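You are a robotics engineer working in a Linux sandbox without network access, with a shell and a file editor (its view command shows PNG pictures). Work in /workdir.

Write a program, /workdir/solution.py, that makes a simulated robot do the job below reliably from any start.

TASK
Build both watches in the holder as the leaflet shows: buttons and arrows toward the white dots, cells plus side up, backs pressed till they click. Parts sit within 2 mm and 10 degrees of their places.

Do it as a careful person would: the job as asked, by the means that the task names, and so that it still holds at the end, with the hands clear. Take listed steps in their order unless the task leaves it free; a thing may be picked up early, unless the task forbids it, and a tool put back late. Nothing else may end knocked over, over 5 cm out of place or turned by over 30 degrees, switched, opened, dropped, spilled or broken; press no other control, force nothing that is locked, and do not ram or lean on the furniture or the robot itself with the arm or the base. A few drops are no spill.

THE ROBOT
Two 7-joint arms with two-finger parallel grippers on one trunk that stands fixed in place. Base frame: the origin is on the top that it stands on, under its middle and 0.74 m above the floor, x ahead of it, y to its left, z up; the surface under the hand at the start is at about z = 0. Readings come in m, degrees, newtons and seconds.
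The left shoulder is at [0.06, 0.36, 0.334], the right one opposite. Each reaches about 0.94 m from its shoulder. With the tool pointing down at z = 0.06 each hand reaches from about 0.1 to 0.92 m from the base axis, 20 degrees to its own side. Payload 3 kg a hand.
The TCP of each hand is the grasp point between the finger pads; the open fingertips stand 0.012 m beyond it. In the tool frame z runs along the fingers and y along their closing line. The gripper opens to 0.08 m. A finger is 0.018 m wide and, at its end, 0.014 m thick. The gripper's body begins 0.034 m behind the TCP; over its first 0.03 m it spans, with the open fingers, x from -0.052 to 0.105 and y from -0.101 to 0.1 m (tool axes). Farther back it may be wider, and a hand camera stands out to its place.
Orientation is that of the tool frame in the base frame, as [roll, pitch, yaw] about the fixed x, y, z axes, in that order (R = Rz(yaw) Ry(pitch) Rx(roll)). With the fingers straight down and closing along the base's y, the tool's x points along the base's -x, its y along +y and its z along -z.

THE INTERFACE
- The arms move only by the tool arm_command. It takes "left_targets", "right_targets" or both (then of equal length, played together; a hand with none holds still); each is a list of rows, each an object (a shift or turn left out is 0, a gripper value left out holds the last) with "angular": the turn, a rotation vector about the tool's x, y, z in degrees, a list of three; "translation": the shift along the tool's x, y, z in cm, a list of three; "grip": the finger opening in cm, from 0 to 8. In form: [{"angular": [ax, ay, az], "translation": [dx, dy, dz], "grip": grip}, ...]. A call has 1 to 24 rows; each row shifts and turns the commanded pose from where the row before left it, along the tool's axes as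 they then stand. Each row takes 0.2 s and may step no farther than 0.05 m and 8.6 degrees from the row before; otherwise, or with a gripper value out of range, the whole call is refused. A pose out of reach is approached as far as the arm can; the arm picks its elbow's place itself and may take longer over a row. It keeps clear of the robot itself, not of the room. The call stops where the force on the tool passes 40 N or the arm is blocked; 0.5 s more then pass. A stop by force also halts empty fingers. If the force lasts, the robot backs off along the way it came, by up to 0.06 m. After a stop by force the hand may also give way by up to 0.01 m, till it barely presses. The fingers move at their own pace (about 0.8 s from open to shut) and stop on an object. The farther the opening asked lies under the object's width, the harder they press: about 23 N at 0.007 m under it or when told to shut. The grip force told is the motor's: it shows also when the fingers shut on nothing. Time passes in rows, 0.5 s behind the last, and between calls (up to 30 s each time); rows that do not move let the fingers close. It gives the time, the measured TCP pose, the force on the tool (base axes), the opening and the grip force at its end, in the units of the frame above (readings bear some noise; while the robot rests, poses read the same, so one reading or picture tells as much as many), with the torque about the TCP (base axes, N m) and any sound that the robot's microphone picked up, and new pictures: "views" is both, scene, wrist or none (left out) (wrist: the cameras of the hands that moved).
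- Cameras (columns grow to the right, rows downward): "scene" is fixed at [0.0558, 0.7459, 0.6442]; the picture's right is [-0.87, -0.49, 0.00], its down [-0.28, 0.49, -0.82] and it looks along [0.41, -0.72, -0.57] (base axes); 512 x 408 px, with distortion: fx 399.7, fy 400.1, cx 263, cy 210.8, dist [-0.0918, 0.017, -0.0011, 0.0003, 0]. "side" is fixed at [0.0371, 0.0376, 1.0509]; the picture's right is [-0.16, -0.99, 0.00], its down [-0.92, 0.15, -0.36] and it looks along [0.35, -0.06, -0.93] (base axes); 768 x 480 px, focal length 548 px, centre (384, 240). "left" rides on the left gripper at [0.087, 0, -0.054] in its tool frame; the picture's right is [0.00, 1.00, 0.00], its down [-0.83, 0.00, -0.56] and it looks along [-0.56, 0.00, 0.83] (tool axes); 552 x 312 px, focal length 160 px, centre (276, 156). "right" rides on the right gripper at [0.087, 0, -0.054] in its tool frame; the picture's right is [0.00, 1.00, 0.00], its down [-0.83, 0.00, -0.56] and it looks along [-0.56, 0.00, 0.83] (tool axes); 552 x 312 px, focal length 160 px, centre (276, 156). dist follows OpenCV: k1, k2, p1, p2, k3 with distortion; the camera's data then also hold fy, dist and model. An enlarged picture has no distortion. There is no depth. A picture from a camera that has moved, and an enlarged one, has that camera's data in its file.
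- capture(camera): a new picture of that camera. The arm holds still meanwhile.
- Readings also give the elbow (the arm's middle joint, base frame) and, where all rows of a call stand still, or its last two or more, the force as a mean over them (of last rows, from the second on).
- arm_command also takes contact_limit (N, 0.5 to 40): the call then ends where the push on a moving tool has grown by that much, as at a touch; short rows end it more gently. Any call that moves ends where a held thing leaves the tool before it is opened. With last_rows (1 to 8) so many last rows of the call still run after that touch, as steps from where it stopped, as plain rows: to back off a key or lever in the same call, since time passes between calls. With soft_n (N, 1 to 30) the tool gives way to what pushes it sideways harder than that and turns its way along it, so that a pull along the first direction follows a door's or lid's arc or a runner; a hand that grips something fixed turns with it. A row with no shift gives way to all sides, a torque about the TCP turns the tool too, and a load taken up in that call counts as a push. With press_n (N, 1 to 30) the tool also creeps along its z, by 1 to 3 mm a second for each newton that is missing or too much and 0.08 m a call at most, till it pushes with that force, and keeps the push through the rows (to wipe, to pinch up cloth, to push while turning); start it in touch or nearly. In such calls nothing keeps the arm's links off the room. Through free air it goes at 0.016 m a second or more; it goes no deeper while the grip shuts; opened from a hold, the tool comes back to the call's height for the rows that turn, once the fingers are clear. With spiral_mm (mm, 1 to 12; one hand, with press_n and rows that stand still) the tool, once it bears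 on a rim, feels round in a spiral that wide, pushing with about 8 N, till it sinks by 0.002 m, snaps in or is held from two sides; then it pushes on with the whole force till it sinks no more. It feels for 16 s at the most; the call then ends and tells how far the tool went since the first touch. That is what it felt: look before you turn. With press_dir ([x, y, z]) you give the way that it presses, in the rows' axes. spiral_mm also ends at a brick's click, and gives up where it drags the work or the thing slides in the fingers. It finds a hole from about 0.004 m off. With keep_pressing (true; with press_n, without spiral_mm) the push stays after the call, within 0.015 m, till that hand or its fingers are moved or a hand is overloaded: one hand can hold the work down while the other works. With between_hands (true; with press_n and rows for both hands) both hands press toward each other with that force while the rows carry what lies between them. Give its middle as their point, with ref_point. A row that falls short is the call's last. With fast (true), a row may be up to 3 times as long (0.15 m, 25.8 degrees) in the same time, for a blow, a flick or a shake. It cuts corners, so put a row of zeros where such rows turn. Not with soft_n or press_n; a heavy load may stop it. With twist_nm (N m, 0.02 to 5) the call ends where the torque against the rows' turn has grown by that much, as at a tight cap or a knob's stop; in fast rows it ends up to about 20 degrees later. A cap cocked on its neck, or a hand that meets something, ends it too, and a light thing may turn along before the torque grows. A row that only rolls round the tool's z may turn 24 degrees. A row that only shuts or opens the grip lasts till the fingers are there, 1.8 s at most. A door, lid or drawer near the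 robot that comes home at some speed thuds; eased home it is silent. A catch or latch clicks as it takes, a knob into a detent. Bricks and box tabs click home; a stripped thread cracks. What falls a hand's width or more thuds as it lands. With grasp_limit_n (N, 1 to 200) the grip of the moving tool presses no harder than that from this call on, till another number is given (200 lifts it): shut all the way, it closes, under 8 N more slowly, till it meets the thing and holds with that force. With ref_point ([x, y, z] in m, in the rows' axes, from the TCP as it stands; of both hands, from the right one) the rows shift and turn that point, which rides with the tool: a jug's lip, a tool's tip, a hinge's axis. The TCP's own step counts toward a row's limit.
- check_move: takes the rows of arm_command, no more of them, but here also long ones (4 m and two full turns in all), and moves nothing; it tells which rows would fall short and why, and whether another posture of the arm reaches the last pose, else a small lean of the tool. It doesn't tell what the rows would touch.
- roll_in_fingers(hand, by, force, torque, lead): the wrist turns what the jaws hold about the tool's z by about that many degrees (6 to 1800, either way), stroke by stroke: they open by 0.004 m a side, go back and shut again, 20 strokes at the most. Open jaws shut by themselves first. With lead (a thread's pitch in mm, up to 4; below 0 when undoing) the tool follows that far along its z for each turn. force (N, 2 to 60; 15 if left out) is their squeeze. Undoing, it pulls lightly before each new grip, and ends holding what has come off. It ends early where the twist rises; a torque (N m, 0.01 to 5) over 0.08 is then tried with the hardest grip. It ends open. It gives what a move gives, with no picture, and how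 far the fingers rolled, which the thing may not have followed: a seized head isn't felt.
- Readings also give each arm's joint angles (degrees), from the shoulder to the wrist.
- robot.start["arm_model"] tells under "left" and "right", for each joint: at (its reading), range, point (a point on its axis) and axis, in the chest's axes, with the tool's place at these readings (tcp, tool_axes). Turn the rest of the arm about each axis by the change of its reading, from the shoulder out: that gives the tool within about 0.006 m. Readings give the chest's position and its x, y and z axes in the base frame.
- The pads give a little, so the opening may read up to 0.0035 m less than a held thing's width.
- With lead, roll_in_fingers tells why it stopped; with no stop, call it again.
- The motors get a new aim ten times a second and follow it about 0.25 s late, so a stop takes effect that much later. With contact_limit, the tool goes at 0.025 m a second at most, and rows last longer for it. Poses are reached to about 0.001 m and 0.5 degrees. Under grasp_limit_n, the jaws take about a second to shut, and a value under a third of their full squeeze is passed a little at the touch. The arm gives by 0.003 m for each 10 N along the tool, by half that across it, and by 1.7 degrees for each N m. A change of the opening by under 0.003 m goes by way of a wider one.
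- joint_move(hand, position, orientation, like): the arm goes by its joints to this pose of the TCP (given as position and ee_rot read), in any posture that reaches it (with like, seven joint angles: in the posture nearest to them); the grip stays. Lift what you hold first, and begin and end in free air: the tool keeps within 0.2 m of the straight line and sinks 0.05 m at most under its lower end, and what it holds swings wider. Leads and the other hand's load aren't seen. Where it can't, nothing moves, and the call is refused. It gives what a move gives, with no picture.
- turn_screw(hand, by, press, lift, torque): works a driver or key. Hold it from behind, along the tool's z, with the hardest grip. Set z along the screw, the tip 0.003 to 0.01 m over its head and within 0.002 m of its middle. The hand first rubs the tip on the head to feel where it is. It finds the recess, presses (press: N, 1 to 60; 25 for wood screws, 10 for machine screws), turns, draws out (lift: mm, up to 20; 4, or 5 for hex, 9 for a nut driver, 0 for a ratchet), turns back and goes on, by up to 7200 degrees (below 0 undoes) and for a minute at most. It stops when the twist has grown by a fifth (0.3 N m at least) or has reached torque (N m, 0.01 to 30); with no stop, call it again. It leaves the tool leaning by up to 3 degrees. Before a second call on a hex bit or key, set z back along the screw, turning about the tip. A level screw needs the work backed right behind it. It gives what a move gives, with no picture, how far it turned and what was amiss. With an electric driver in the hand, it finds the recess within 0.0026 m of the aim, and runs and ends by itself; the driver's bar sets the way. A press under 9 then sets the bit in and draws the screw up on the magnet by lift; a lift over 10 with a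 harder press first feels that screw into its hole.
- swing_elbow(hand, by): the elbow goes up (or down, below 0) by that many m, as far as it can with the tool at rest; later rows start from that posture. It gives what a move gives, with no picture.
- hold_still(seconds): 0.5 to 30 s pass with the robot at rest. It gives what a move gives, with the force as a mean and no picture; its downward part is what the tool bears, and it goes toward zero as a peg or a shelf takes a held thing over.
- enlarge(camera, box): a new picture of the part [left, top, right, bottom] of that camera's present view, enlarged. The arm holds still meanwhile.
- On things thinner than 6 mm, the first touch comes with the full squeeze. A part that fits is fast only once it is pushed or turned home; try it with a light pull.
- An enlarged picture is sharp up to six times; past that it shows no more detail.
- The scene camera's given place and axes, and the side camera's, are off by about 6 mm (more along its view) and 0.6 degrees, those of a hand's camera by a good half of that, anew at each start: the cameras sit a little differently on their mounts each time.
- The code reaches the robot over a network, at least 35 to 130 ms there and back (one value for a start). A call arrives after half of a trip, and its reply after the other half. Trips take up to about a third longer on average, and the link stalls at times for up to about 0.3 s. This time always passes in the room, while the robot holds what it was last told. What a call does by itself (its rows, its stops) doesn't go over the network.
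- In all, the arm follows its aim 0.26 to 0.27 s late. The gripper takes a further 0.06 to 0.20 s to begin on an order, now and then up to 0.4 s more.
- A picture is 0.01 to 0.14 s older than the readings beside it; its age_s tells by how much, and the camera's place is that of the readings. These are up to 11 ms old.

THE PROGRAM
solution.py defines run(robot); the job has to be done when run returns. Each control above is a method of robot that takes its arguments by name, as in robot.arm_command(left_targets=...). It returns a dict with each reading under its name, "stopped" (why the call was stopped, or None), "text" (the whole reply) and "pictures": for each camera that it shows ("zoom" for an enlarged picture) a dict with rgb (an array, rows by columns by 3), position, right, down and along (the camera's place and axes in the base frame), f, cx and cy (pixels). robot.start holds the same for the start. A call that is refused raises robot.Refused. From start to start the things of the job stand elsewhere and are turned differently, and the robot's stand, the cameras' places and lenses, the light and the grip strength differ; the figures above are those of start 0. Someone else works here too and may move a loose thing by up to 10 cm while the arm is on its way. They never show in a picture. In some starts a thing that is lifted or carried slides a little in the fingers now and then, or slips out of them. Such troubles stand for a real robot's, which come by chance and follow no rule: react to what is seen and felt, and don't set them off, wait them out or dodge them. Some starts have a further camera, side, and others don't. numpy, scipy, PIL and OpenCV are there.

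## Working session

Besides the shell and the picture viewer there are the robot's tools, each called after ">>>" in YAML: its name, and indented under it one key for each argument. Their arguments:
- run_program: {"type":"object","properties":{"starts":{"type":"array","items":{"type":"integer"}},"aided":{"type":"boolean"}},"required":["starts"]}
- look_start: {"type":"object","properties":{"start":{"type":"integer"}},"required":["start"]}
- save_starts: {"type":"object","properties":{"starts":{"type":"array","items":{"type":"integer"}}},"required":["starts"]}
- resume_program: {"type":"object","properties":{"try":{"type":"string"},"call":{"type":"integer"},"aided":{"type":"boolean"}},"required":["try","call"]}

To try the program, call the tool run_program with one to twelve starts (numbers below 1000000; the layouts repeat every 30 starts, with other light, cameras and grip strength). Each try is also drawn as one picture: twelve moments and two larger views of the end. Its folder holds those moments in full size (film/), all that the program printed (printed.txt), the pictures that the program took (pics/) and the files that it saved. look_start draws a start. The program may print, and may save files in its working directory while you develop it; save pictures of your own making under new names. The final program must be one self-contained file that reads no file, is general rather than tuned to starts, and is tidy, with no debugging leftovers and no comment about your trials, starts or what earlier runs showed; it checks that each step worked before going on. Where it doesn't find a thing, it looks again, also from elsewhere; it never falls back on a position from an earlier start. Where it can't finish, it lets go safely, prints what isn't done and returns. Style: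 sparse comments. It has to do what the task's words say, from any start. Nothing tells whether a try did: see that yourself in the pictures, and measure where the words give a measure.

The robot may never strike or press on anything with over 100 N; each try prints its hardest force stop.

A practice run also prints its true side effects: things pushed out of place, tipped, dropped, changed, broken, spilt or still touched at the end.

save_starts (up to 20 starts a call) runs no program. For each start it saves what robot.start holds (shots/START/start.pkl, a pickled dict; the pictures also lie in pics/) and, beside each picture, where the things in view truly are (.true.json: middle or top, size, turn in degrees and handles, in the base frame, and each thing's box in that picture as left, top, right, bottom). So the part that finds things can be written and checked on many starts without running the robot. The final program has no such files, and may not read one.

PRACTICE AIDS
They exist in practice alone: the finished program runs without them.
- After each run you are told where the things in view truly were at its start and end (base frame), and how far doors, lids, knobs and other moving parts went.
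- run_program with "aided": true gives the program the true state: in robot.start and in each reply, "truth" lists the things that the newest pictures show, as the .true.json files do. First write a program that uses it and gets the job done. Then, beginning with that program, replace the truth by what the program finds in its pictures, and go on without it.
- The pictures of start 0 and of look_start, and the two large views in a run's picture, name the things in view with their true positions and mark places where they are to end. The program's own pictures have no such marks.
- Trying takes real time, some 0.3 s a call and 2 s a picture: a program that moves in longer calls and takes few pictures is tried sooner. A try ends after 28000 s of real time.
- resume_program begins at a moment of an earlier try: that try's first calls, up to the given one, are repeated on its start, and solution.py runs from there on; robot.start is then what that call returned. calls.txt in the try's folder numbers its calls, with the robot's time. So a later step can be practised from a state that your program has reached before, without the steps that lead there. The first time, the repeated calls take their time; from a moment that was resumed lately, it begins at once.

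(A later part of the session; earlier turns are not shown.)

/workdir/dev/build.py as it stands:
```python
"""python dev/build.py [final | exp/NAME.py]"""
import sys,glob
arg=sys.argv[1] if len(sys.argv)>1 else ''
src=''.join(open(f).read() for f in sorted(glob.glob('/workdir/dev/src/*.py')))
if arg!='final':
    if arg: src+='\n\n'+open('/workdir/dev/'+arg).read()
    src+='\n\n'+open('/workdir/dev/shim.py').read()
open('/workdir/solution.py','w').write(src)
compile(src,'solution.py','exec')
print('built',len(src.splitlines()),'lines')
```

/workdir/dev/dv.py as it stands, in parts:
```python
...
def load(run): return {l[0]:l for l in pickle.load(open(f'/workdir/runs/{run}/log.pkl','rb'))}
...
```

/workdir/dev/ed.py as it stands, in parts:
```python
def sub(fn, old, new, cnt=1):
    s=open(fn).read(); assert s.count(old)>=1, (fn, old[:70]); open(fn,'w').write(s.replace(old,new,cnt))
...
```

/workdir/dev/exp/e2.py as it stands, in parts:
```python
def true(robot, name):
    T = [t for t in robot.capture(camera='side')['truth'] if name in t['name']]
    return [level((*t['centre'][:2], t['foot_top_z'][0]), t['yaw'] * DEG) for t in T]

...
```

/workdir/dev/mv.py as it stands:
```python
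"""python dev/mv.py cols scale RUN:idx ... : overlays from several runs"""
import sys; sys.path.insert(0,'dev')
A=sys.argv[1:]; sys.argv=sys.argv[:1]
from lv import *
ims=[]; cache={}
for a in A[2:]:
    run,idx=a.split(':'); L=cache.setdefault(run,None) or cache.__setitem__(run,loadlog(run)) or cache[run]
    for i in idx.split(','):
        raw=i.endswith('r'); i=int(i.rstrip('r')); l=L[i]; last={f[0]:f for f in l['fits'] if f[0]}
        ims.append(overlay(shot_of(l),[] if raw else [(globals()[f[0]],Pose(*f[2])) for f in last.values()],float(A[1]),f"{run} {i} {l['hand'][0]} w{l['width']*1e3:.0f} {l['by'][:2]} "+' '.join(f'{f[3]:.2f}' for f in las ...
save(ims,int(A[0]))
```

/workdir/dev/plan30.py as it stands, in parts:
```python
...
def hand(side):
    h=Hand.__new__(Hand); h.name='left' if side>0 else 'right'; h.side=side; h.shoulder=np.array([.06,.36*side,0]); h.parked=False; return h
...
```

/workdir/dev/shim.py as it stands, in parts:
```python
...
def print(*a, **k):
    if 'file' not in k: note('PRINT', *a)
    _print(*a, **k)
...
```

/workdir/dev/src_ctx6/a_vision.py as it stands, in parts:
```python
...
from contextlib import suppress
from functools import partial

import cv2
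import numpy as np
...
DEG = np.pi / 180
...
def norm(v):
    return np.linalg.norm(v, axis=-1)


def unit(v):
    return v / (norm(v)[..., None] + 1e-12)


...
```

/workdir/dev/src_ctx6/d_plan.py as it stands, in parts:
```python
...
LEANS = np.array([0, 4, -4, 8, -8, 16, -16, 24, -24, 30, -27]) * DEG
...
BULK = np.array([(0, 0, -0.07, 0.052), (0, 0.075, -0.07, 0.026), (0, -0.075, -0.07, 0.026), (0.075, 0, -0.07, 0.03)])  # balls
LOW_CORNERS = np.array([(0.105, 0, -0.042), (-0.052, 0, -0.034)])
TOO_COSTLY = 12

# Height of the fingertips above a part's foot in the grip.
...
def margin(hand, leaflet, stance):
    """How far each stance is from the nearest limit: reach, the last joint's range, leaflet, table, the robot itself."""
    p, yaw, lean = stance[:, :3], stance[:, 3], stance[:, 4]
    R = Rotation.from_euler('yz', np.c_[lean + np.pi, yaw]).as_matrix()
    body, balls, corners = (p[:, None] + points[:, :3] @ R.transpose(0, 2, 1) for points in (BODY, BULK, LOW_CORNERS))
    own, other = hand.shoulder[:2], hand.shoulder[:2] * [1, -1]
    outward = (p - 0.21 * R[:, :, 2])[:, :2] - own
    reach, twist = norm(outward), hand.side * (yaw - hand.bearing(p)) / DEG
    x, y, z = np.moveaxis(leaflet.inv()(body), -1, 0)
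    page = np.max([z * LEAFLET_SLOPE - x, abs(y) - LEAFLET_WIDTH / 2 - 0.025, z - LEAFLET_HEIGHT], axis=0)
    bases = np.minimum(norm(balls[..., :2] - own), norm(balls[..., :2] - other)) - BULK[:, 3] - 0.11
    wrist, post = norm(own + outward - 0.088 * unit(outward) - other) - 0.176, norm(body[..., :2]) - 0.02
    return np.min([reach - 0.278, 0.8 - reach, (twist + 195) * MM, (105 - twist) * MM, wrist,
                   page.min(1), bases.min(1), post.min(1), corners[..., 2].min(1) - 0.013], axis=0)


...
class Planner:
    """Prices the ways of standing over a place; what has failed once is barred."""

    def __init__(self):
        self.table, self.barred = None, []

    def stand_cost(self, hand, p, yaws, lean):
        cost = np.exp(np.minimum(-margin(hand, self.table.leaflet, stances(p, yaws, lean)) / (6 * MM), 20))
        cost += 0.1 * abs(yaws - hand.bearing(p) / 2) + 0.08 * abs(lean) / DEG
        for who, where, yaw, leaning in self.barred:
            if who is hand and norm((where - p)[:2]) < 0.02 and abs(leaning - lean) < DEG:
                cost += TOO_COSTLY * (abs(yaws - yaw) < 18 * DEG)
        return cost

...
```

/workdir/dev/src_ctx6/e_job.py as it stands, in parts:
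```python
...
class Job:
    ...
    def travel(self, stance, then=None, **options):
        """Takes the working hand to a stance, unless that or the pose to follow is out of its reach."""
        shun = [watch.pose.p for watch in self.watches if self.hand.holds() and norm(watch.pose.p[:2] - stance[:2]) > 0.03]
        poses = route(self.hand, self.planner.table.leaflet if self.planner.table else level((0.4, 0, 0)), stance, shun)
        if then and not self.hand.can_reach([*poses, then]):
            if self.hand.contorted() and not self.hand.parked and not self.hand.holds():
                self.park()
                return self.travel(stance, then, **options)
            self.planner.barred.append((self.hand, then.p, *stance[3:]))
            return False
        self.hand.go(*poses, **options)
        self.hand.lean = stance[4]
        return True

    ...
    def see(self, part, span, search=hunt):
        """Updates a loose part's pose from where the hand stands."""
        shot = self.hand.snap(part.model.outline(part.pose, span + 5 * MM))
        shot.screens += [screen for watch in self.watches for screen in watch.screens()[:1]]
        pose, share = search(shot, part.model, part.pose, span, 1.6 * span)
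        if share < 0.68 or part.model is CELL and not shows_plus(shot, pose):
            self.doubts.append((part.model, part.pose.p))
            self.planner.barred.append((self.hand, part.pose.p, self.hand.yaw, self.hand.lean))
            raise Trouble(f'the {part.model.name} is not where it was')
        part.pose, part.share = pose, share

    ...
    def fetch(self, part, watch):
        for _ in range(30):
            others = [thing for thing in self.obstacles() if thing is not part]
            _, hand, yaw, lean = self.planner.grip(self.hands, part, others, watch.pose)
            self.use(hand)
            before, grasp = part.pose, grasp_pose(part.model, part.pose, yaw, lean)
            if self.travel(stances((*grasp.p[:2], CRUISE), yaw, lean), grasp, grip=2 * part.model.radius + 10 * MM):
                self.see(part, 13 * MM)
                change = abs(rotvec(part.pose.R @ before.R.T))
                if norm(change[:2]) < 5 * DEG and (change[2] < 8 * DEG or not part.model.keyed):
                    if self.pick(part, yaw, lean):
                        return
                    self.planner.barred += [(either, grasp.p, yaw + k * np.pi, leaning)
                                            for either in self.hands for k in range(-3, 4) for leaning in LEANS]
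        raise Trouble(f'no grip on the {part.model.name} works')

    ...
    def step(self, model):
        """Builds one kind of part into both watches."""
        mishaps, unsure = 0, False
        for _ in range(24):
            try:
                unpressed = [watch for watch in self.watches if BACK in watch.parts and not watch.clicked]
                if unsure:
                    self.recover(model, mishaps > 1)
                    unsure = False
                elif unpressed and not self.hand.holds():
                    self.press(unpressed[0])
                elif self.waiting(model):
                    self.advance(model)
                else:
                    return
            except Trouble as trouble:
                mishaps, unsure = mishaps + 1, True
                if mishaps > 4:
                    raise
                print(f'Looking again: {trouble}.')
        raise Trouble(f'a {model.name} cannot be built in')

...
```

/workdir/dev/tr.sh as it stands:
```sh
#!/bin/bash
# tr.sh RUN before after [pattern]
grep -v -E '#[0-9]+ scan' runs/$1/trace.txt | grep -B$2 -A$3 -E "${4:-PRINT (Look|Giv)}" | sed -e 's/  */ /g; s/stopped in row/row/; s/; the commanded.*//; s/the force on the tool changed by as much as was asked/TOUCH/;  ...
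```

View /workdir/runs/021_start26/film.png

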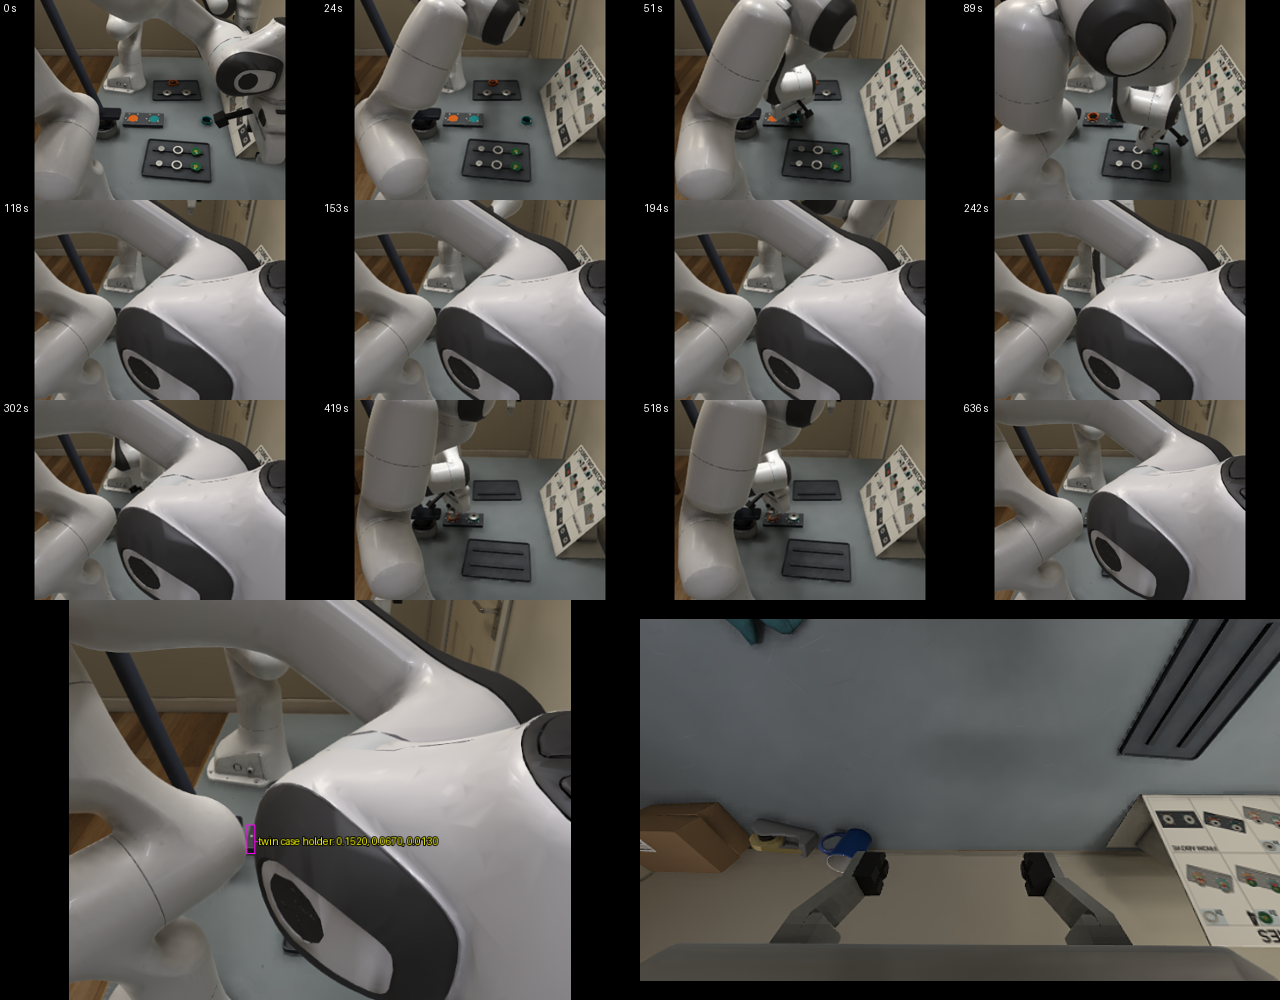

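```bash
cd /workdir && W=190 dev/tr.sh 021_start26 7 0 "PRINT Looking again: the holder" | head -20; W=190 dev/tr.sh 021_start26 8 1 "arm was blocked \(arm near the robot's body\); the commanded pose is now the measured one$"
```

```text
 410.6 c323 r lower<pick True [342.6 270.7 25.5] y45 err [-0.3 0.8 0.4] w53.7 F [0.3 -0.6 0.4]
 414.8 c325 r rise<pick True [343.5 270.9 74.8] y45 err [0.9 0.1 -0.2] w43.3 F [0.2 0.8 -0.3]
 414.8 c326 #128 see_load<pick back [343.2 270.7 61.5] y-0.0 t[0.2 0. ] 0.98 moved [-0.6 0.6 0.1]
 414.8 c327 SHORT ["right hand would fall short: row 4 (row 4: the arm would meet the robot's body; short by 0.006 m and 0.0 degrees; no clear posture reaches the last pose from here; it doe
 418.6 c329 r travel<deliver True [108.2 68. 73.8] y45 err [0.3 1.2 -1.2] w43.3 F [0.2 0.3 -0.6] q [31 20 46 148 -40 23 67]
 418.6 c330 #129 see_load<put back [108.1 68. 60.2] y0.0 t[-0.1 0.1] 0.66 moved [0.2 0.2 -0.3]
 418.6 c330 #129 see_base<see_load shell [106.8 65.6 19. ] y179.3 t[-0.1 -0.2] 0.14 moved [-0.8 -0.9 1. ]
 418.6 c330 PRINT Looking again: the holder is not where it was.
--
 458.2 c368 #151 see<pick back [335.8 160.8 0.1] y-46.5 t[0.3 0.1] 0.99 moved [-0. 0.1 0.3]
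 460.4 c369 r lower<pick True [336. 160.7 13.2] y45 err [0.2 -0.1 0.1] w54.3 F [0.5 0.2 0.3]
 464.9 c371 r rise<pick True [335.5 160.7 74.5] y45 err [-0.5 0. -0.5] w43.0 F [-0.1 -0.3 0.1]
 464.9 c372 #152 see_load<pick back [335.7 161. 61.3] y-46.5 t[0.1 0.1] 0.97 moved [0.4 0.1 -0.2]
 468.2 c374 r travel<deliver True [105.3 66.9 74.8] y45 err [-0.2 0.2 -0.2] w43.0 F [0.7 0.1 -0.8] q [28 21 48 148 -42 24 69]
 468.2 c375 #153 see_load<put back [105.8 67.4 61.3] y0.0 t[-0.1 0.1] 0.65 moved [0.2 0.2 -0.2]
 468.2 c375 #153 see_base<see_load shell [107.2 66.5 17.9] y179.4 t[-0.1 -0. ] 0.14 moved [1.5 -0.4 -0.1]
 468.2 c375 PRINT Looking again: the holder is not where it was.
--
 507.8 c413 #175 see<pick back [335.4 161.6 0.3] y-46.6 t[0.3 0.2] 0.98 moved [0. -0.1 0.5]
 510.0 c414 r lower<pick True [335.6 161.5 12.8] y45 err [0.2 -0.1 -0.5] w53.6 F [0.1 0.7 -0.5]
 154.9 c121 l lower<pick True [371.3 160.2 13.3] y-65 err [0.1 -0.6 1. ] w47.6 F [-0.5 -0.1 -0.2]
 156.1 c122 l lower<pick True [371.2 160.4 15. ] y-65 err [0. -0.4 -0.3] w47.6 F [0.1 0.1 -0.4]
 157.5 c123 l lower<pick True [371.1 161.5 12.6] y-65 err [-0.1 0.7 0.3] w47.6 F [-0.3 -0.2 -0.4]
 162.1 c125 l rise<pick True [370.6 161.3 74.4] y-65 err [-0.5 -0.2 -0.6] w36.4 F [0.9 -0.9 -0.3]
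 162.1 c126 #52 see_load<pick board [370.9 160.7 61.9] y-114.3 t[0.2 -0.1] 0.97 moved [0.2 0.1 0.1]
 166.1 c128 l travel<deliver True [108.7 65.1 75.4] y-131 err [0.5 -1.9 0.4] w36.4 F [-0.1 0.2 -0.2] q [-19 6 90 172 -33 10 -27]
 166.1 c129 #53 see_load<put board [108.4 64.7 63.1] y179.9 t[-0.1 -0.3] 0.99 moved [0.1 0.1 0.1]
 166.1 c129 #53 see_base<see_load shell [107.8 66.9 18.1] y179.6 t[-0.2 -0.3] 0.84 moved [0. 0.4 0.1]
 167.3 c130 STOPPED row 1 (left hand): the arm was blocked (arm near the robot's body)
 167.3 c130 l put<deliver False [108.3 65.5 73.5] y-131 err [0.2 -1.8 23.7] w36.4 F [-1.2 0.3 0.2]
```

```bash
cd /workdir && python dev/mv.py 2 1.0 021_start26:129r,129,53r,128r
```

```text
(no output)
```

View /workdir/view/a.png

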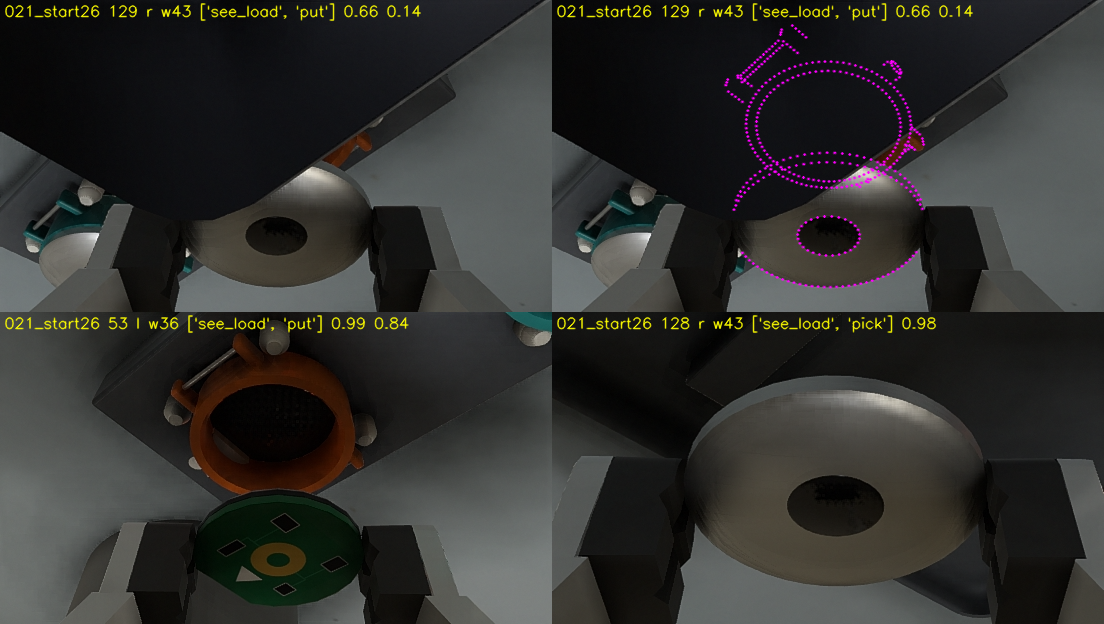

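```bash
cd /workdir && ls runs/021_start26/film | head -20; ls shots/26 shots/26/pics 2>/dev/null | head; cat dev/mv.py; cat dev/grid.py | head -20
```

```text
00_0s.png
01_24s.png
02_51s.png
03_89s.png
04_118s.png
05_153s.png
06_194s.png
07_242s.png
08_302s.png
09_419s.png
10_518s.png
11_636s.png
shots/26:
pics
start.pkl

shots/26/pics:
000_left.json
000_left.png
000_left.true.json
000_right.json
000_right.png
"""python dev/mv.py cols scale RUN:idx ... : overlays from several runs"""
import sys; sys.path.insert(0,'dev')
A=sys.argv[1:]; sys.argv=sys.argv[:1]
from lv import *
ims=[]; cache={}
for a in A[2:]:
    run,idx=a.split(':'); L=cache.setdefault(run,None) or cache.__setitem__(run,loadlog(run)) or cache[run]
    for i in idx.split(','):
        raw=i.endswith('r'); i=int(i.rstrip('r')); l=L[i]; last={f[0]:f for f in l['fits'] if f[0]}
        ims.append(overlay(shot_of(l),[] if raw else [(globals()[f[0]],Pose(*f[2])) for f in last.values()],float(A[1]),f"{run} {i} {l['hand'][0]} w{l['width']*1e3:.0f} {l['by'][:2]} "+' '.join(f'{f[3]:.2f}' for f in last.values())))
save(ims,int(A[0]))
import sys, cv2, numpy as np
out, n, scale = sys.argv[1], int(sys.argv[2]), float(sys.argv[3])
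l=[cv2.imread(f) for f in sys.argv[4:]]
l=[cv2.resize(i,None,fx=scale,fy=scale,interpolation=cv2.INTER_CUBIC if scale>1 else cv2.INTER_AREA) for i in l]
h=max(i.shape[0] for i in l); w=max(i.shape[1] for i in l)
l=[cv2.copyMakeBorder(i,0,h-i.shape[0]+2,0,w-i.shape[1]+2,cv2.BORDER_CONSTANT) for i in l]
while len(l)%n: l.append(np.zeros_like(l[0]))
cv2.imwrite(out,np.vstack([np.hstack(l[i:i+n]) for i in range(0,len(l),n)]))
```

```bash
cd /workdir && cat > dev/post.py <<'EOF'
import sys, json, glob, cv2, numpy as np
ims=[]
for s in range(30):
    for cam in ('scene','side'):
        f=f'shots/{s}/pics/000_{cam}.json'
        try: j=json.load(open(f))
        except FileNotFoundError: continue
        im=cv2.imread(f[:-4]+'png')
        R=np.c_[j['right'],j['down'],j['along']]; p=np.array(j['position'])
        def pr(P):
            d=(np.array(P,float)-p)@R
            uv,_=cv2.projectPoints(d.reshape(-1,1,3),np.zeros(3),np.zeros(3),np.array([[j.get('fx',j['f']),0,j['cx']],[0,j.get('fy',j['f']),j['cy']],[0,0,1.]]),np.array(j.get('dist',[0.]*5)))
            return uv.reshape(-1,2)
        c=pr([[0,0,0.08]])[0]
        print(s,cam,np.round(p,2),np.round(c))
EOF
python dev/post.py | awk '{printf "%s; ", $0} END {print ""}' | cut -c1-3000
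```

```text
0 scene [0.06 0.75 0.64] [459. 263.]; 0 side [0.04 0.04 1.05] [410. 471.]; 1 scene [-0.13 -0.34  0.84] [227. 330.]; 1 side [-0.14  0.11  1.34] [432. 336.]; 2 scene [0.17 0.58 0.69] [492. 260.]; 2 side [ 0.17 -0.08  1.01] [432. 425.]; 3 scene [ 0.24 -0.65  0.69] [ 52. 244.]; 3 side [ 0.17 -0.01  1.05] [343. 428.]; 4 scene [ 0.28 -0.59  0.7 ] [111. 249.]; 4 side [-0.05  0.05  0.97] [417. 417.]; 5 scene [0.16 0.79 0.68] [415. 219.]; 5 side [-0.08 -0.18  1.33] [326. 353.]; 6 scene [ 0.22 -0.64  0.83] [ 34. 247.]; 6 side [ 0.1  -0.05  1.03] [338. 489.]; 7 scene [0.34 0.82 0.84] [372. 156.]; 7 side [0.09 0.1  1.1 ] [431. 417.]; 8 scene [ 0.55 -0.74  0.69] [144. 160.]; 8 side [-0.05 -0.09  1.03] [329. 390.]; 9 scene [0.46 0.7  0.77] [352. 158.]; 9 side [ 0.11 -0.81  0.32] [ 60. 315.]; 10 scene [0.03 0.69 0.66] [414. 237.]; 10 side [0.14 0.1  1.01] [478. 370.]; 11 scene [ 0.13 -0.75  0.66] [  7. 273.]; 11 side [-0.04 -0.12  1.39] [334. 356.]; 12 scene [-0.1   0.01  0.89] [275. 301.]; 12 side [0.2  0.02 1.07] [504. 360.]; 13 scene [ 0.15 -0.73  0.63] [ 67. 248.]; 13 side [ 0.08 -0.14  0.98] [294. 327.]; 14 scene [0.45 0.61 0.92] [390. 153.]; 14 side [ 0.08 -0.03  1.09] [351. 396.]; 15 scene [0.6  0.52 0.72] [377. 182.]; 15 side [ 0.11 -0.07  1.03] [338. 379.]; 16 scene [0.28 0.84 1.18] [408. 153.]; 16 side [0.02 0.04 1.02] [405. 434.]; 17 scene [0.07 0.67 0.65] [460. 279.]; 17 side [ 0.19 -0.1   1.04] [343. 473.]; 18 scene [ 0.14 -0.59  0.76] [107. 254.]; 18 side [0.08 0.07 0.97] [454. 429.]; 19 scene [ 0.31 -0.66  0.77] [ 93. 201.]; 19 side [-0.02  1.14  0.4 ] [614. 287.]; 20 scene [0.21 0.83 0.65] [430. 204.]; 20 side [0.06 0.02 1.07] [398. 359.]; 21 scene [0.45 0.41 0.8 ] [433. 207.]; 21 side [ 0.06 -0.11  1.01] [319. 361.]; 22 scene [0.37 0.83 0.64] [387. 178.];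 22 side [-0.2  -0.1   1.34] [369. 333.]; 23 scene [0.39 0.75 0.67] [403. 183.]; 23 side [-0.08 -1.16  0.45] [144. 297.]; 24 scene [0.5  0.48 0.69] [409. 208.]; 24 side [ 0.11 -0.11  1.01] [312. 383.]; 25 scene [0.03 0.73 0.6 ] [471. 283.]; 25 side [ 0.08 -0.06  1.03] [340. 406.]; 26 scene [ 0.28 -0.67  0.68] [136. 230.]; 26 side [-0.08  0.08  1.01] [428. 368.]; 27 scene [-0.07 -0.22  0.91] [199. 363.]; 27 side [ 0.37 -0.03  1.42] [211. 276.]; 28 scene [0.55 0.61 0.82] [348. 149.]; 28 side [0.12 0.08 1.07] [450. 374.]; 29 scene [0.18 0.72 0.7 ] [442. 236.]; 29 side [ 0.02 -0.08  1.03] [324. 417.]; 
```

View /workdir/runs/021_start26/film/01_24s.png

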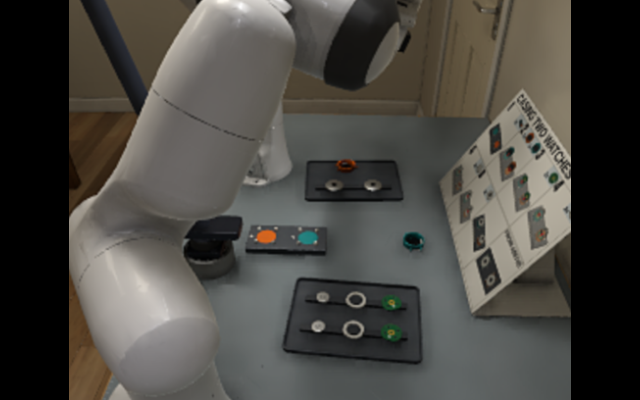

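```bash
cd /workdir && cat > dev/post.py <<'EOF'
import sys, json, glob, cv2, numpy as np
ims=[]
box=eval(sys.argv[1]) if len(sys.argv)>1 else None
for s,cam in [(9,'side'),(19,'side'),(23,'side'),(12,'scene'),(14,'side'),(27,'side'),(21,'scene'),(15,'scene'),(8,'scene'),(10,'side'),(24,'scene'),(27,'scene')]:
    f=f'shots/{s}/pics/000_{cam}.json'
    j=json.load(open(f)); im=cv2.imread(f[:-4]+'png')
    R=np.c_[j['right'],j['down'],j['along']]; p=np.array(j['position'])
    def pr(P):
        d=(np.array(P,float)-p)@R
        uv,_=cv2.projectPoints(d.reshape(-1,1,3),np.zeros(3),np.zeros(3),np.array([[j.get('fx',j['f']),0,j['cx']],[0,j.get('fy',j['f']),j['cy']],[0,0,1.]]),np.array(j.get('dist',[0.]*5)))
        return uv.reshape(-1,2)
    c=pr([[0.02,0,0.06]])[0]; h=j['f']*0.12/np.linalg.norm(p-[0,0,0.06]); k=150/h
    M=np.array([[k,0,150-k*c[0]],[0,k,150-k*c[1]]])
    o=cv2.warpAffine(np.uint8(255*(im/255)**0.55),M,(300,300),flags=cv2.INTER_CUBIC)
    def ln(P,col):
        uv=pr(P)*k+M[:,2]; cv2.polylines(o,[np.int32(uv)],False,col,1)
    for z in (0,0.05,0.1): ln([[0,0,z],[0.05,0,z]],(0,0,255)); ln([[0,0,z],[0,0.05,z]],(0,255,0))
    if box:
        x0,x1,y0,y1,z0,z1=box
        for z in (z0,z1): ln([[x0,y0,z],[x1,y0,z],[x1,y1,z],[x0,y1,z],[x0,y0,z]],(255,0,255))
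    cv2.putText(o,f'{s}{cam}',(3,14),0,0.5,(0,255,255)); ims.append(o)
cv2.imwrite('view/a.png',np.vstack([np.hstack(ims[i:i+4]) for i in range(0,12,4)]))
EOF
python dev/post.py
```

```text
(no output)
```

View /workdir/view/a.png

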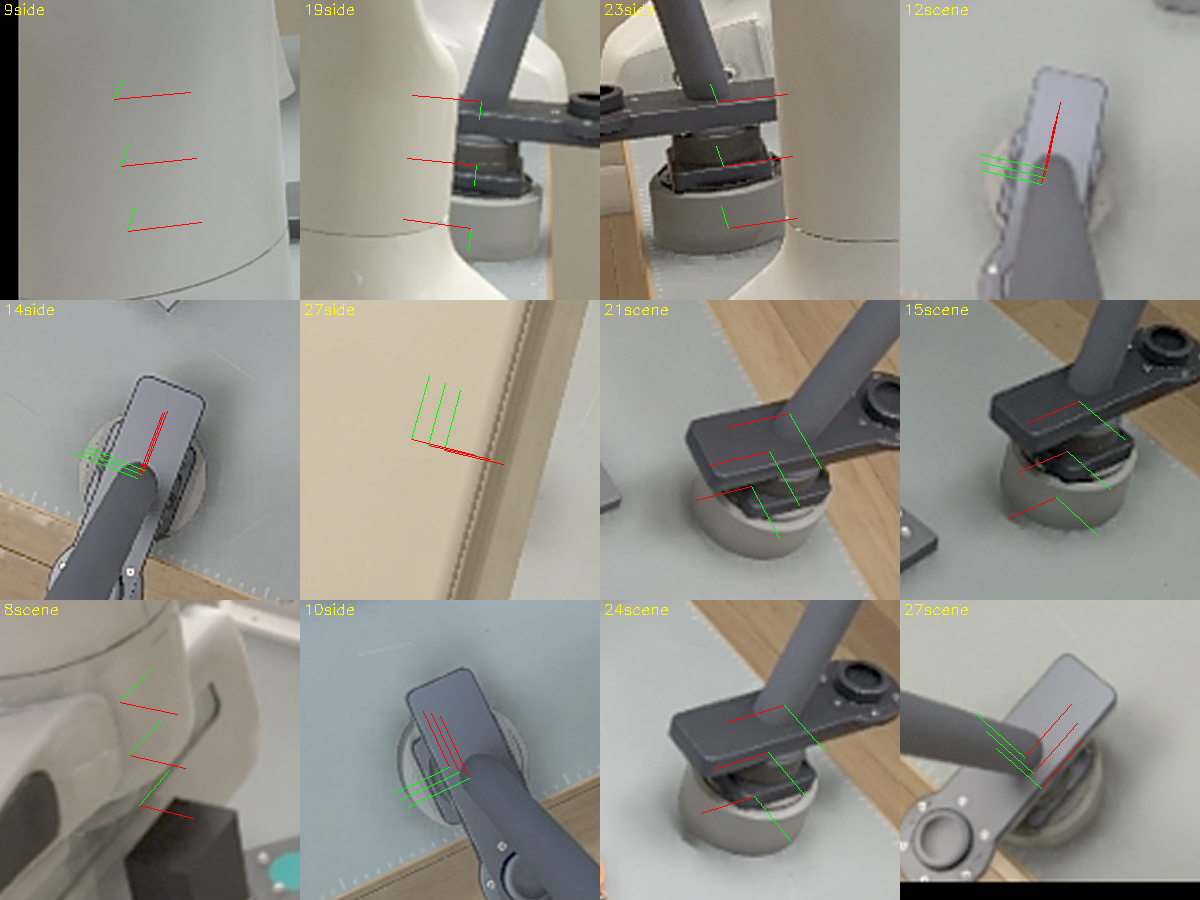

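```bash
cd /workdir; cat > dev/holders.py <<'EOF'
import json,glob
for s in range(30):
    d={}
    for f in glob.glob(f'shots/{s}/pics/*.true.json'):
        j=json.load(open(f)); 
        for t in (j if isinstance(j,list) else j.get('things',j)):
            if 'holder' in t['name'] or 'shell' in t['name']: d[t['name'][:4]]=[round(v*1000) for v in t['middle'][:2]]+[round(t.get('turn',t.get('turn_deg',0)) or 0)]
    print(s,d)
EOF
python dev/holders.py 2>&1 | sed "s/'//g" | cut -c1-110; cat dev/plan30.py
```

```text
Traceback (most recent call last):
  File "/workdir/dev/holders.py", line 7, in <module>
    if holder in t[name] or shell in t[name]: d[t[name][:4]]=[round(v*1000) for v in t[middle][:2]]+[round(t.g
                                                                                               ~^^^^^^^^^^
KeyError: middle
"""planner's first choice for every part in the 30 layouts, from truth"""
import sys; sys.path.insert(0,'dev'); sys.argv=sys.argv[:1]
from lv import *
import json,types
K=dict(shell=SHELL,board=BOARD,ring=RING,cell=CELL,cover=BACK)
def hand(side):
    h=Hand.__new__(Hand); h.name='left' if side>0 else 'right'; h.side=side; h.shoulder=np.array([.06,.36*side,0]); h.parked=False; return h
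for s in range(30):
    T={}
    for f in glob.glob(f'shots/{s}/pics/*.true.json')+glob.glob(f'shots/{s}/*.true.json'):
        d=json.load(open(f)); d=d if isinstance(d,list) else d.get('things',d)
        for t in d: T[t['name'],tuple(t['centre'])]=t
    T=list(T.values()); H=[t for t in T if 'holder' in t['name']]; Lf=[t for t in T if 'leaflet' in t['name']]
    if not H or not Lf: print(s,'no holder/leaflet'); continue
    H=level((*H[0]['centre'][:2],.018),H[0]['yaw']*DEG); pads={'orange':H@Pose((.045,0,0)),'teal':H@Pose((-.045,0,0))}
    P=Planner(); P.table=types.SimpleNamespace(leaflet=level((*Lf[0]['centre'][:2],0),(Lf[0]['yaw']+90)*DEG)@Pose((-.102,0,0)),busy=np.zeros(MAP_SIZE,bool))
    parts=[Thing(K[t['name'].split()[-1]],t['name'].split()[0],level((*t['centre'][:2],round(t['centre'][2]*1e3-K[t['name'].split()[-1]].height*500)*MM),t['yaw']*DEG)) for t in T if t['name'].split()[-1] in K]
    out=[]
    for p in parts:
        for c in ([p.colour] if p.model is SHELL else pads):
            cost,h,yaw,lean=P.grip([hand(1),hand(-1)],p,[q for q in parts if q is not p and q.model.radius!=SHELL.radius or q is not p and p.model is SHELL]+[Thing(PAD,None,q) for q in pads.values()],pads[c])
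            if cost>3.5 or abs(lean)>5*DEG: out.append(f'{p.model.name}>{c[0]} {cost:.1f} {h.name[0]} y{yaw/DEG:.0f} l{lean/DEG:.0f}')
    if out: print(s,'; '.join(out))
```

```bash
cd /workdir && sed -i "s/t\['middle'\]/t['centre']/; s/t.get('turn',t.get('turn_deg',0))/t.get('yaw')/" dev/holders.py && python dev/holders.py 2>&1 | sed "s/'//g" | cut -c1-110
```

```text
0 {twin: [314, 32, 43], teal: [386, 271, -81], oran: [317, 356, -90]}
1 {twin: [115, 145, 133], teal: [325, 96, 77], oran: [368, 190, 18]}
2 {twin: [355, -88, 175], teal: [380, 235, -164], oran: [419, 23, -167]}
3 {twin: [368, 17, -111], teal: [278, 396, 62], oran: [425, 369, 82]}
4 {twin: [223, 82, 14], teal: [394, 101, -18], oran: [124, 190, 52]}
5 {twin: [271, -6, 5], teal: [410, 431, -10], oran: [289, 391, 115]}
6 {twin: [369, 91, 175], teal: [145, 134, 88], oran: [336, -14, -57]}
7 {twin: [324, 147, -82], teal: [454, 158, -37], oran: [309, 481, -160]}
8 {twin: [198, -70, -46], teal: [360, -14, -60], oran: [424, 304, 30]}
9 {twin: [197, -18, -5], teal: [475, 5, -178], oran: [375, 430, -173]}
10 {twin: [233, 66, 58], teal: [418, 344, 44], oran: [187, 336, 147]}
11 {twin: [255, 22, -23], teal: [421, 312, 90], oran: [288, 305, 69]}
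12 {twin: [337, 79, 82], teal: [368, 334, 15], oran: [179, 130, -154]}
13 {twin: [142, 34, -82], teal: [380, 123, 83], oran: [282, 11, 82]}
14 {twin: [219, 33, -23], teal: [419, -27, -71], oran: [230, 395, 161]}
15 {twin: [220, -16, -171], teal: [368, 237, -72], oran: [367, 18, 65]}
16 {twin: [279, 50, 147], teal: [348, 457, 132], oran: [428, 166, 30]}
17 {twin: [341, -59, 16], teal: [254, 64, -85], oran: [428, 313, 175]}
18 {twin: [267, -1, -14], teal: [393, 109, 140], oran: [436, -20, 128]}
19 {twin: [290, -16, -12], teal: [431, 19, -108], oran: [198, 272, -128]}
20 {twin: [170, 75, 172], teal: [388, 276, -82], oran: [334, 385, -156]}
21 {twin: [194, -52, 7], teal: [162, 94, 162], oran: [383, -2, 69]}
22 {twin: [305, 15, 176], teal: [217, 417, 119], oran: [144, -1, -152]}
23 {twin: [330, -33, -175], teal: [242, 122, -136], oran: [452, 353, 139]}
24 {twin: [330, -58, -24], teal: [338, 176, -82], oran: [164, 17, 5]}
25 {twin: [364, 22, -1], teal: [425, 283, 138], oran: [187, 114, -110]}
26 {twin: [152, 67, -180], teal: [426, 76, 6], oran: [275, 360, 108]}
27 {twin: [399, 125, 41], teal: [418, 479, -155], oran: [242, 381, 172]}
28 {twin: [205, 19, -25], teal: [419, 54, -80], oran: [382, 419, -14]}
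29 {twin: [333, 19, 161], teal: [443, 129, 13], oran: [420, 297, 33]}
```

```bash
cd /workdir && for r in runs/017_* runs/019_* runs/020_* runs/021_*; do awk -v r=$(basename $r) '/ GRIP /{g=$4" "$NF; n++} /rise<pick/{w=$0; sub(/.* w/,"w",w); sub(/ F.*/,"",w)} /STOPPED.*left the tool/{s=$0; sub(/.*row /,"row",s); sub(/ \(.*/,"",s); last=$1; print r, "t="$1, "grip#"n, g, w, s} /PRINT Looking.*(left the fingers|not where|not in)/{if ($1-last>15) {s=$0; sub(/.*again: /,"",s); print r, "t="$1, "grip#"n, g, w, s}}' $r/trace.txt; done
```

```text
017_start11 t=132.5 grip#3 board 0 w44.8 row6
017_start11 t=148.2 grip#3 board 0 w19.2 the board is not where it was.
017_start11 t=225.8 grip#5 board 0 w47.1 row3
017_start11 t=242.5 grip#5 board 0 w23.1 the board is not where it was.
017_start11 t=448.9 grip#19 board 0 w0.0 the board has left the fingers.
017_start11 t=559.5 grip#24 board 0 w36.5 row6
017_start11 t=904.5 grip#35 back 0 w43.4 row6
017_start13 t=64.4 grip#1 shell 0  the shell is not where it was.
017_start3 t=46.8 grip#1 shell 0  row6
017_start3 t=69.5 grip#1 shell 0 w27.9 the shell is not where it was.
017_start9 t=156.4 grip#3 board 0 w36.6 row10
019_start27 t=385.8 grip#14 back 0 w42.8 row9
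019_start3 t=46.4 grip#1 shell 0  row6
020_start1 t=50.8 grip#1 shell 0 w45.1 row9
020_start12 t=382.2 grip#10 back 0 w42.7 row2
020_start15 t=92.9 grip#2 shell 0 w45.7 row4
020_start17 t=53.3 grip#1 shell 0  row6
020_start17 t=114.4 grip#3 shell 0 w44.7 row15
020_start2 t=38.8 grip#1 shell 0  the shell is not where it was.
021_start21 t=86.3 grip#2 shell 0 w44.9 row16
021_start26 t=418.6 grip#12 back 0 w43.3 the holder is not where it was.
021_start26 t=468.2 grip#13 back 0 w43.0 the holder is not where it was.
021_start26 t=517.5 grip#14 back 0 w43.1 the holder is not where it was.
021_start26 t=566.8 grip#15 back 0 w43.1 the holder is not where it was.
021_start28 t=82.3 grip#2 shell 0 w44.9 row6
021_start28 t=122.0 grip#3 shell 0 w44.6 row6
```

```bash
cd /workdir && for s in 020_start12 020_start15; do W=150 dev/tr.sh $s 7 6 "STOPPED.*left the tool"; echo; done; for s in 021_start28 020_start17; do W=150 dev/tr.sh $s 4 2 "STOPPED.*left the tool"; echo; done
```

```text
 370.8 c277 #93 see<pick back [254.7 252.1 12.5] y-0.0 t[-0.4 -0.2] 0.97 moved [-0.3 0. 0. ]
 373.0 c278 r lower<pick True [254.2 252.8 26. ] y35 err [-0.5 0.7 0.5] w53.7 F [-1.1 -0.2 -0.1]
 377.4 c280 r rise<pick True [255.1 253.2 75.1] y35 err [0.8 0.4 0.1] w42.7 F [-0.5 -0.5 0.2]
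 377.4 c281 #94 see_load<pick back [255.3 253.4 61.4] y-0.0 t[-0.6 -0.2] 0.95 moved [-0.3 0.9 -0.2]
 380.5 c283 r travel<deliver True [330.6 34.3 76.2] y35 err [-0.5 0.6 1.2] w42.7 F [-0.2 0.5 0. ] q [-70 -29 131 138 46 31 -12]
 380.5 c284 #95 see_load<put back [330.9 34.5 62.4] y0.1 t[-0.6 0. ] 0.97 moved [0.1 0.1 -0.1]
 380.5 c284 #95 see_base<see_load shell [331.5 33.7 18.2] y81.5 t[-0.1 0.5] 0.94 moved [0.1 -0.1 -0. ]
 382.2 c285 STOPPED row 2 (right hand): the held thing left the tool
 382.2 c285 r put<deliver False [330.8 34.7 63. ] y35 err [-0.3 1.2 12. ] w30.9 F [0. -0.5 -0.2]
 384.9 c287 r rise<release True [330.6 33.9 74.9] y35 err [-0.4 -0.3 -0.1] w51.0 F [0.6 -0.1 -0.8]
 384.9 c288 #96 inspect<confirm back [330.9 33.8 31.6] y81.5 t[-0.2 -0.2] 0.97 moved [-0.6 0.1 -0.3]
 384.9 c288 INSPECT teal back [-0.1 0.6 13.4] y0.0 t[-0.7 0. ] seated True
 386.8 c290 r travel<hover True [330.6 34. 75. ] y35 err [-0.9 0.3 0. ] w70.0 F [0. 0.5 -0.5] q [-70 -29 131 138 46 31 -12]
 386.8 c291 #97 inspect<press back [330.9 33.8 31.6] y81.5 t[-0.3 -0.2] 0.97 moved [-0.6 0.1 -0.2]

 82.2 c68 STOPPED row 7 (left hand): TOUCH
 82.2 c68 l lower<pick False [368.1 238.5 25.3] y-45 err [0.3 0.4 -0.7] w56.3 F [0. -0.7 0.1]
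 86.4 c70 l rise<pick True [368.2 237.8 75.1] y-45 err [0.1 -0.6 0.1] w45.7 F [0.6 -0.8 -0.2]
 86.4 c71 #37 see_load<pick shell [368.3 237.7 53.6] y-72.5 t[0.1 -0.2] 0.93 moved [0.4 0.3 0.1]
 90.5 c73 l travel<deliver True [264.4 -7.5 73.5] y-143 err [-0.8 -0.1 -1.5] w45.7 F [0.1 -0.4 -1.5] q [50 12 10 152 -7 16 -77]
 90.5 c74 #38 see_load<put shell [264.3 -7.6 52. ] y-171.2 t[-0.1 -0.2] 0.94 moved [0. 0. 0.]
 90.5 c74 #38 see_base<see_load pad [264.7 -9.5 18. ] y-170.8 t[-0.1 -0.2] 0.86 moved [-0.4 -1.9 -0. ]
 92.9 c75 STOPPED row 4 (left hand): the held thing left the tool
 92.9 c75 l put<deliver False [264.9 -7.9 50.7] y-143 err [0.1 1.5 -0. ] w28.5 F [0.5 0. -0.6]
 95.7 c77 l rise<release True [263. -8.1 75.2] y-143 err [-1.9 -0.2 0.2] w53.6 F [-0.5 0. 0.2]
 95.7 c78 #39 inspect<confirm shell [264.1 -9.1 18. ] y-170.6 t[-0.1 0. ] 0.85 moved [-0.6 0.4 0. ]
 95.7 c78 INSPECT teal shell [0.5 -0.4 0. ] y0.3 t[0. -0.2] seated True
 95.7 c78 GRIP board None [351.8 -198.2 12.5] y-65.6 t[0. 0.1] cost 0.5 left yaw -20 lean 0
 100.8 c80 l travel<fetch True [352.7 -199.3 73.8] y-20 err [0.9 -1.1 -1.2] w47.9 F [-0.6 0.2 0.1] q [74 36 -12 108 12 37 35]

 71.5 c62 #33 hunt<see shell [380.5 419.3 -0. ] y-14.1 t[-0. -0.2] 0.90 moved [-0.5 -1.5 0.8]
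 75.4 c63 l pick<fetch True [380.9 418.3 31.1] y40 err [0.4 -0.9 1.1] w55.9 F [-0.3 -0.1 0.6]
 75.4 c64 #34 see<pick shell [380.4 419.1 0.2] y-14.1 t[-0.1 -0.2] 0.96 moved [-0. -0.2 0.2]
 77.5 c65 l lower<pick True [380.4 420. 22.5] y40 err [-0. 1. 0.] w55.9 F [-0.2 -0.2 0.2]
 82.3 c67 STOPPED row 6 (left hand): the held thing left the tool
 82.3 c67 l rise<pick False [380. 421. 73.8] y40 err [-0.4 1. -1.2] w21.2 F [0.2 -0.4 0.6]
 82.3 c67 PRINT Looking again: the shell has left the fingers.
--
 114.8 c105 l lower<pick True [375.1 426.3 25.1] y-85 err [0.2 -0. -0.5] w56.0 F [1.1 0.7 0. ]
 116.2 c106 l lower<pick True [375.1 426.2 22.3] y-85 err [0.2 -0.1 -0.3] w56.0 F [0. -1.6 0.5]
 120.2 c108 l rise<pick True [374.8 426.9 73.8] y-85 err [-0.3 0.7 -1.2] w44.6 F [-0.6 0.5 0.1]
 120.2 c109 #60 see_load<pick shell [374.9 427. 51.4] y-28.8 t[-0.2 0.1] 0.97 moved [0.2 -0. -0.5]
 122.0 c111 STOPPED row 6 (left hand): the held thing left the tool
 122.0 c111 l travel<deliver False [361.6 356.9 72.7] y-84 err [115.1 355.6 -2.3] w40.8 F [0. 0.2 -1.6] q [29 0 -29 173 0 8 -83]
 122.0 c111 PRINT Looking again: the left hand did not get through: row 6 (left hand): the held thing left the tool

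 44.6 c42 l lower<pick True [253.4 65.4 24.4] y-95 err [-0.4 0. -0.5] w55.7 F [0.6 -0.8 -0.3]
 46.0 c43 l lower<pick True [253.8 64.5 22.6] y-95 err [0. -0.9 0.7] w55.7 F [-0.4 0.8 0.3]
 47.2 c44 l lower<pick True [253.4 65.5 24.6] y-95 err [-0.4 0.1 -0.3] w55.7 F [0.9 -0.2 0.3]
 48.5 c45 l lower<pick True [254. 65.6 21.6] y-95 err [0.2 0.2 -0.3] w55.7 F [0. -0.7 0.7]
 53.3 c47 STOPPED row 6 (left hand): the held thing left the tool
 53.3 c47 l rise<pick False [254.7 66.4 74.5] y-95 err [0.7 0.8 -0.5] w27.9 F [0.4 0.2 0. ]
 53.3 c47 PRINT Looking again: the shell has left the fingers.
--
 104.2 c98 #60 see<pick shell [429.1 313.3 -0.1] y174.7 t[-0.2 0. ] 0.98 moved [-0. -0.1 -0. ]
 106.2 c99 r lower<pick True [429.4 313.4 22.3] y120 err [0.4 0.1 0.1] w55.7 F [0.5 0.3 0.5]
 110.5 c101 r rise<pick True [430. 312.7 75.4] y120 err [0.5 -0.8 0.4] w44.7 F [-0.2 -0.3 -0.5]
 110.5 c102 #61 see_load<pick shell [429.8 312.9 53. ] y175.0 t[-0.1 0. ] 0.95 moved [0.2 0.3 0. ]
 114.4 c104 STOPPED row 15 (right hand): the held thing left the tool
 114.4 c104 r travel<deliver False [398.9 74.1 76.7] y14 err [14.7 120.6 1.7] w34.5 F [1. -0.2 0.3] q [50 25 2 127 -2 28 40]
 114.4 c104 PRINT Looking again: the right hand did not get through: row 15 (right hand): the held thing left the tool
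```

```bash
cd /workdir && cat dev/ed.py && python - <<'EOF'
import sys; sys.path.insert(0,'dev')
from ed import *
sub(D,"TOO_COSTLY = 12\n","BRACKET = np.array([0.075, 0.027])  # half the size of what stands between the arms\nTOO_COSTLY = 12\n")
sub(D,"""    wrist, post = norm(own + outward - 0.088 * unit(outward) - other) - 0.176, norm(body[..., :2]) - 0.02
""","""    wrist = norm(own + outward - 0.088 * unit(outward) - other) - 0.176
    bracket = norm(np.maximum(abs(balls[..., :2]) - BRACKET, 0)) - BULK[:, 3] + 0.005
""")
sub(D,"post.min(1)","bracket.min(1)")
sub(D,'''    """Prices the ways of standing over a place; what has failed once is barred."""

    def __init__(self):
        self.table, self.barred = None, []
''','''    """Prices the ways of standing over a place; what has failed once costs more."""

    def __init__(self):
        self.table, self.failures = None, []

    def avoid(self, hand, p, yaw, leans=LEANS, price=TOO_COSTLY):
        self.failures.append((hand, p, yaw, np.array(leans), price))
''')
sub(D,"""        for who, where, yaw, leaning in self.barred:
            if who is hand and norm((where - p)[:2]) < 0.02 and abs(leaning - lean) < DEG:
                cost += TOO_COSTLY * (abs(yaws - yaw) < 18 * DEG)
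""","""        for who, where, yaw, leans, price in self.failures:
            if who is hand and norm((where - p)[:2]) < 0.02 and abs(leans - lean).min() < DEG:
                cost += price * (abs(yaws - yaw) < 18 * DEG)
""")
sub(E,"self.planner.barred.append((self.hand, then.p, *stance[3:]))","self.planner.avoid(self.hand, then.p, stance[3], stance[4:])")
sub(E,"            self.planner.barred.append((self.hand, part.pose.p, self.hand.yaw, self.hand.lean))\n","")
sub(E,"""                    self.planner.barred += [(either, grasp.p, yaw + k * np.pi, leaning)
                                            for either in self.hands for k in range(-3, 4) for leaning in LEANS]
""","""                    for either, half_turns in product(self.hands, range(-3, 4)):
                        self.planner.avoid(either, grasp.p, yaw + half_turns * np.pi)
""")
sub(A,"from functools import partial\n","from functools import partial\nfrom itertools import product\n")
sub(E,"""                if mishaps > 4:
                    raise
""","""                self.planner.avoid(self.hand, self.hand.pose.p, self.hand.yaw, price=2)
                if mishaps > 7:
                    raise
""")
sub(E,"for _ in range(24):\n            try:","for _ in range(36):\n            try:")
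EOF
grep -n barred dev/src/*; python dev/build.py && python dev/plan30.py
```

```text
def sub(fn, old, new, cnt=1):
    s=open(fn).read(); assert s.count(old)>=1, (fn, old[:70]); open(fn,'w').write(s.replace(old,new,cnt))
def between(fn, a, b, new):
    s=open(fn).read(); i=s.index(a); j=s.index(b,i+1) if b else len(s); open(fn,'w').write(s[:i]+new+s[j:])
A='dev/src/a_vision.py'; B='dev/src/b_hands.py'; C='dev/src/c_table.py'; D='dev/src/d_plan.py'; E='dev/src/e_job.py'
built 1369 lines
10 shell>o 6.1 r y175 l-27
14 shell>o 2.5 r y190 l-8
19 shell>o 3.6 r y110 l-4
22 shell>t 7.3 r y-30 l8
```

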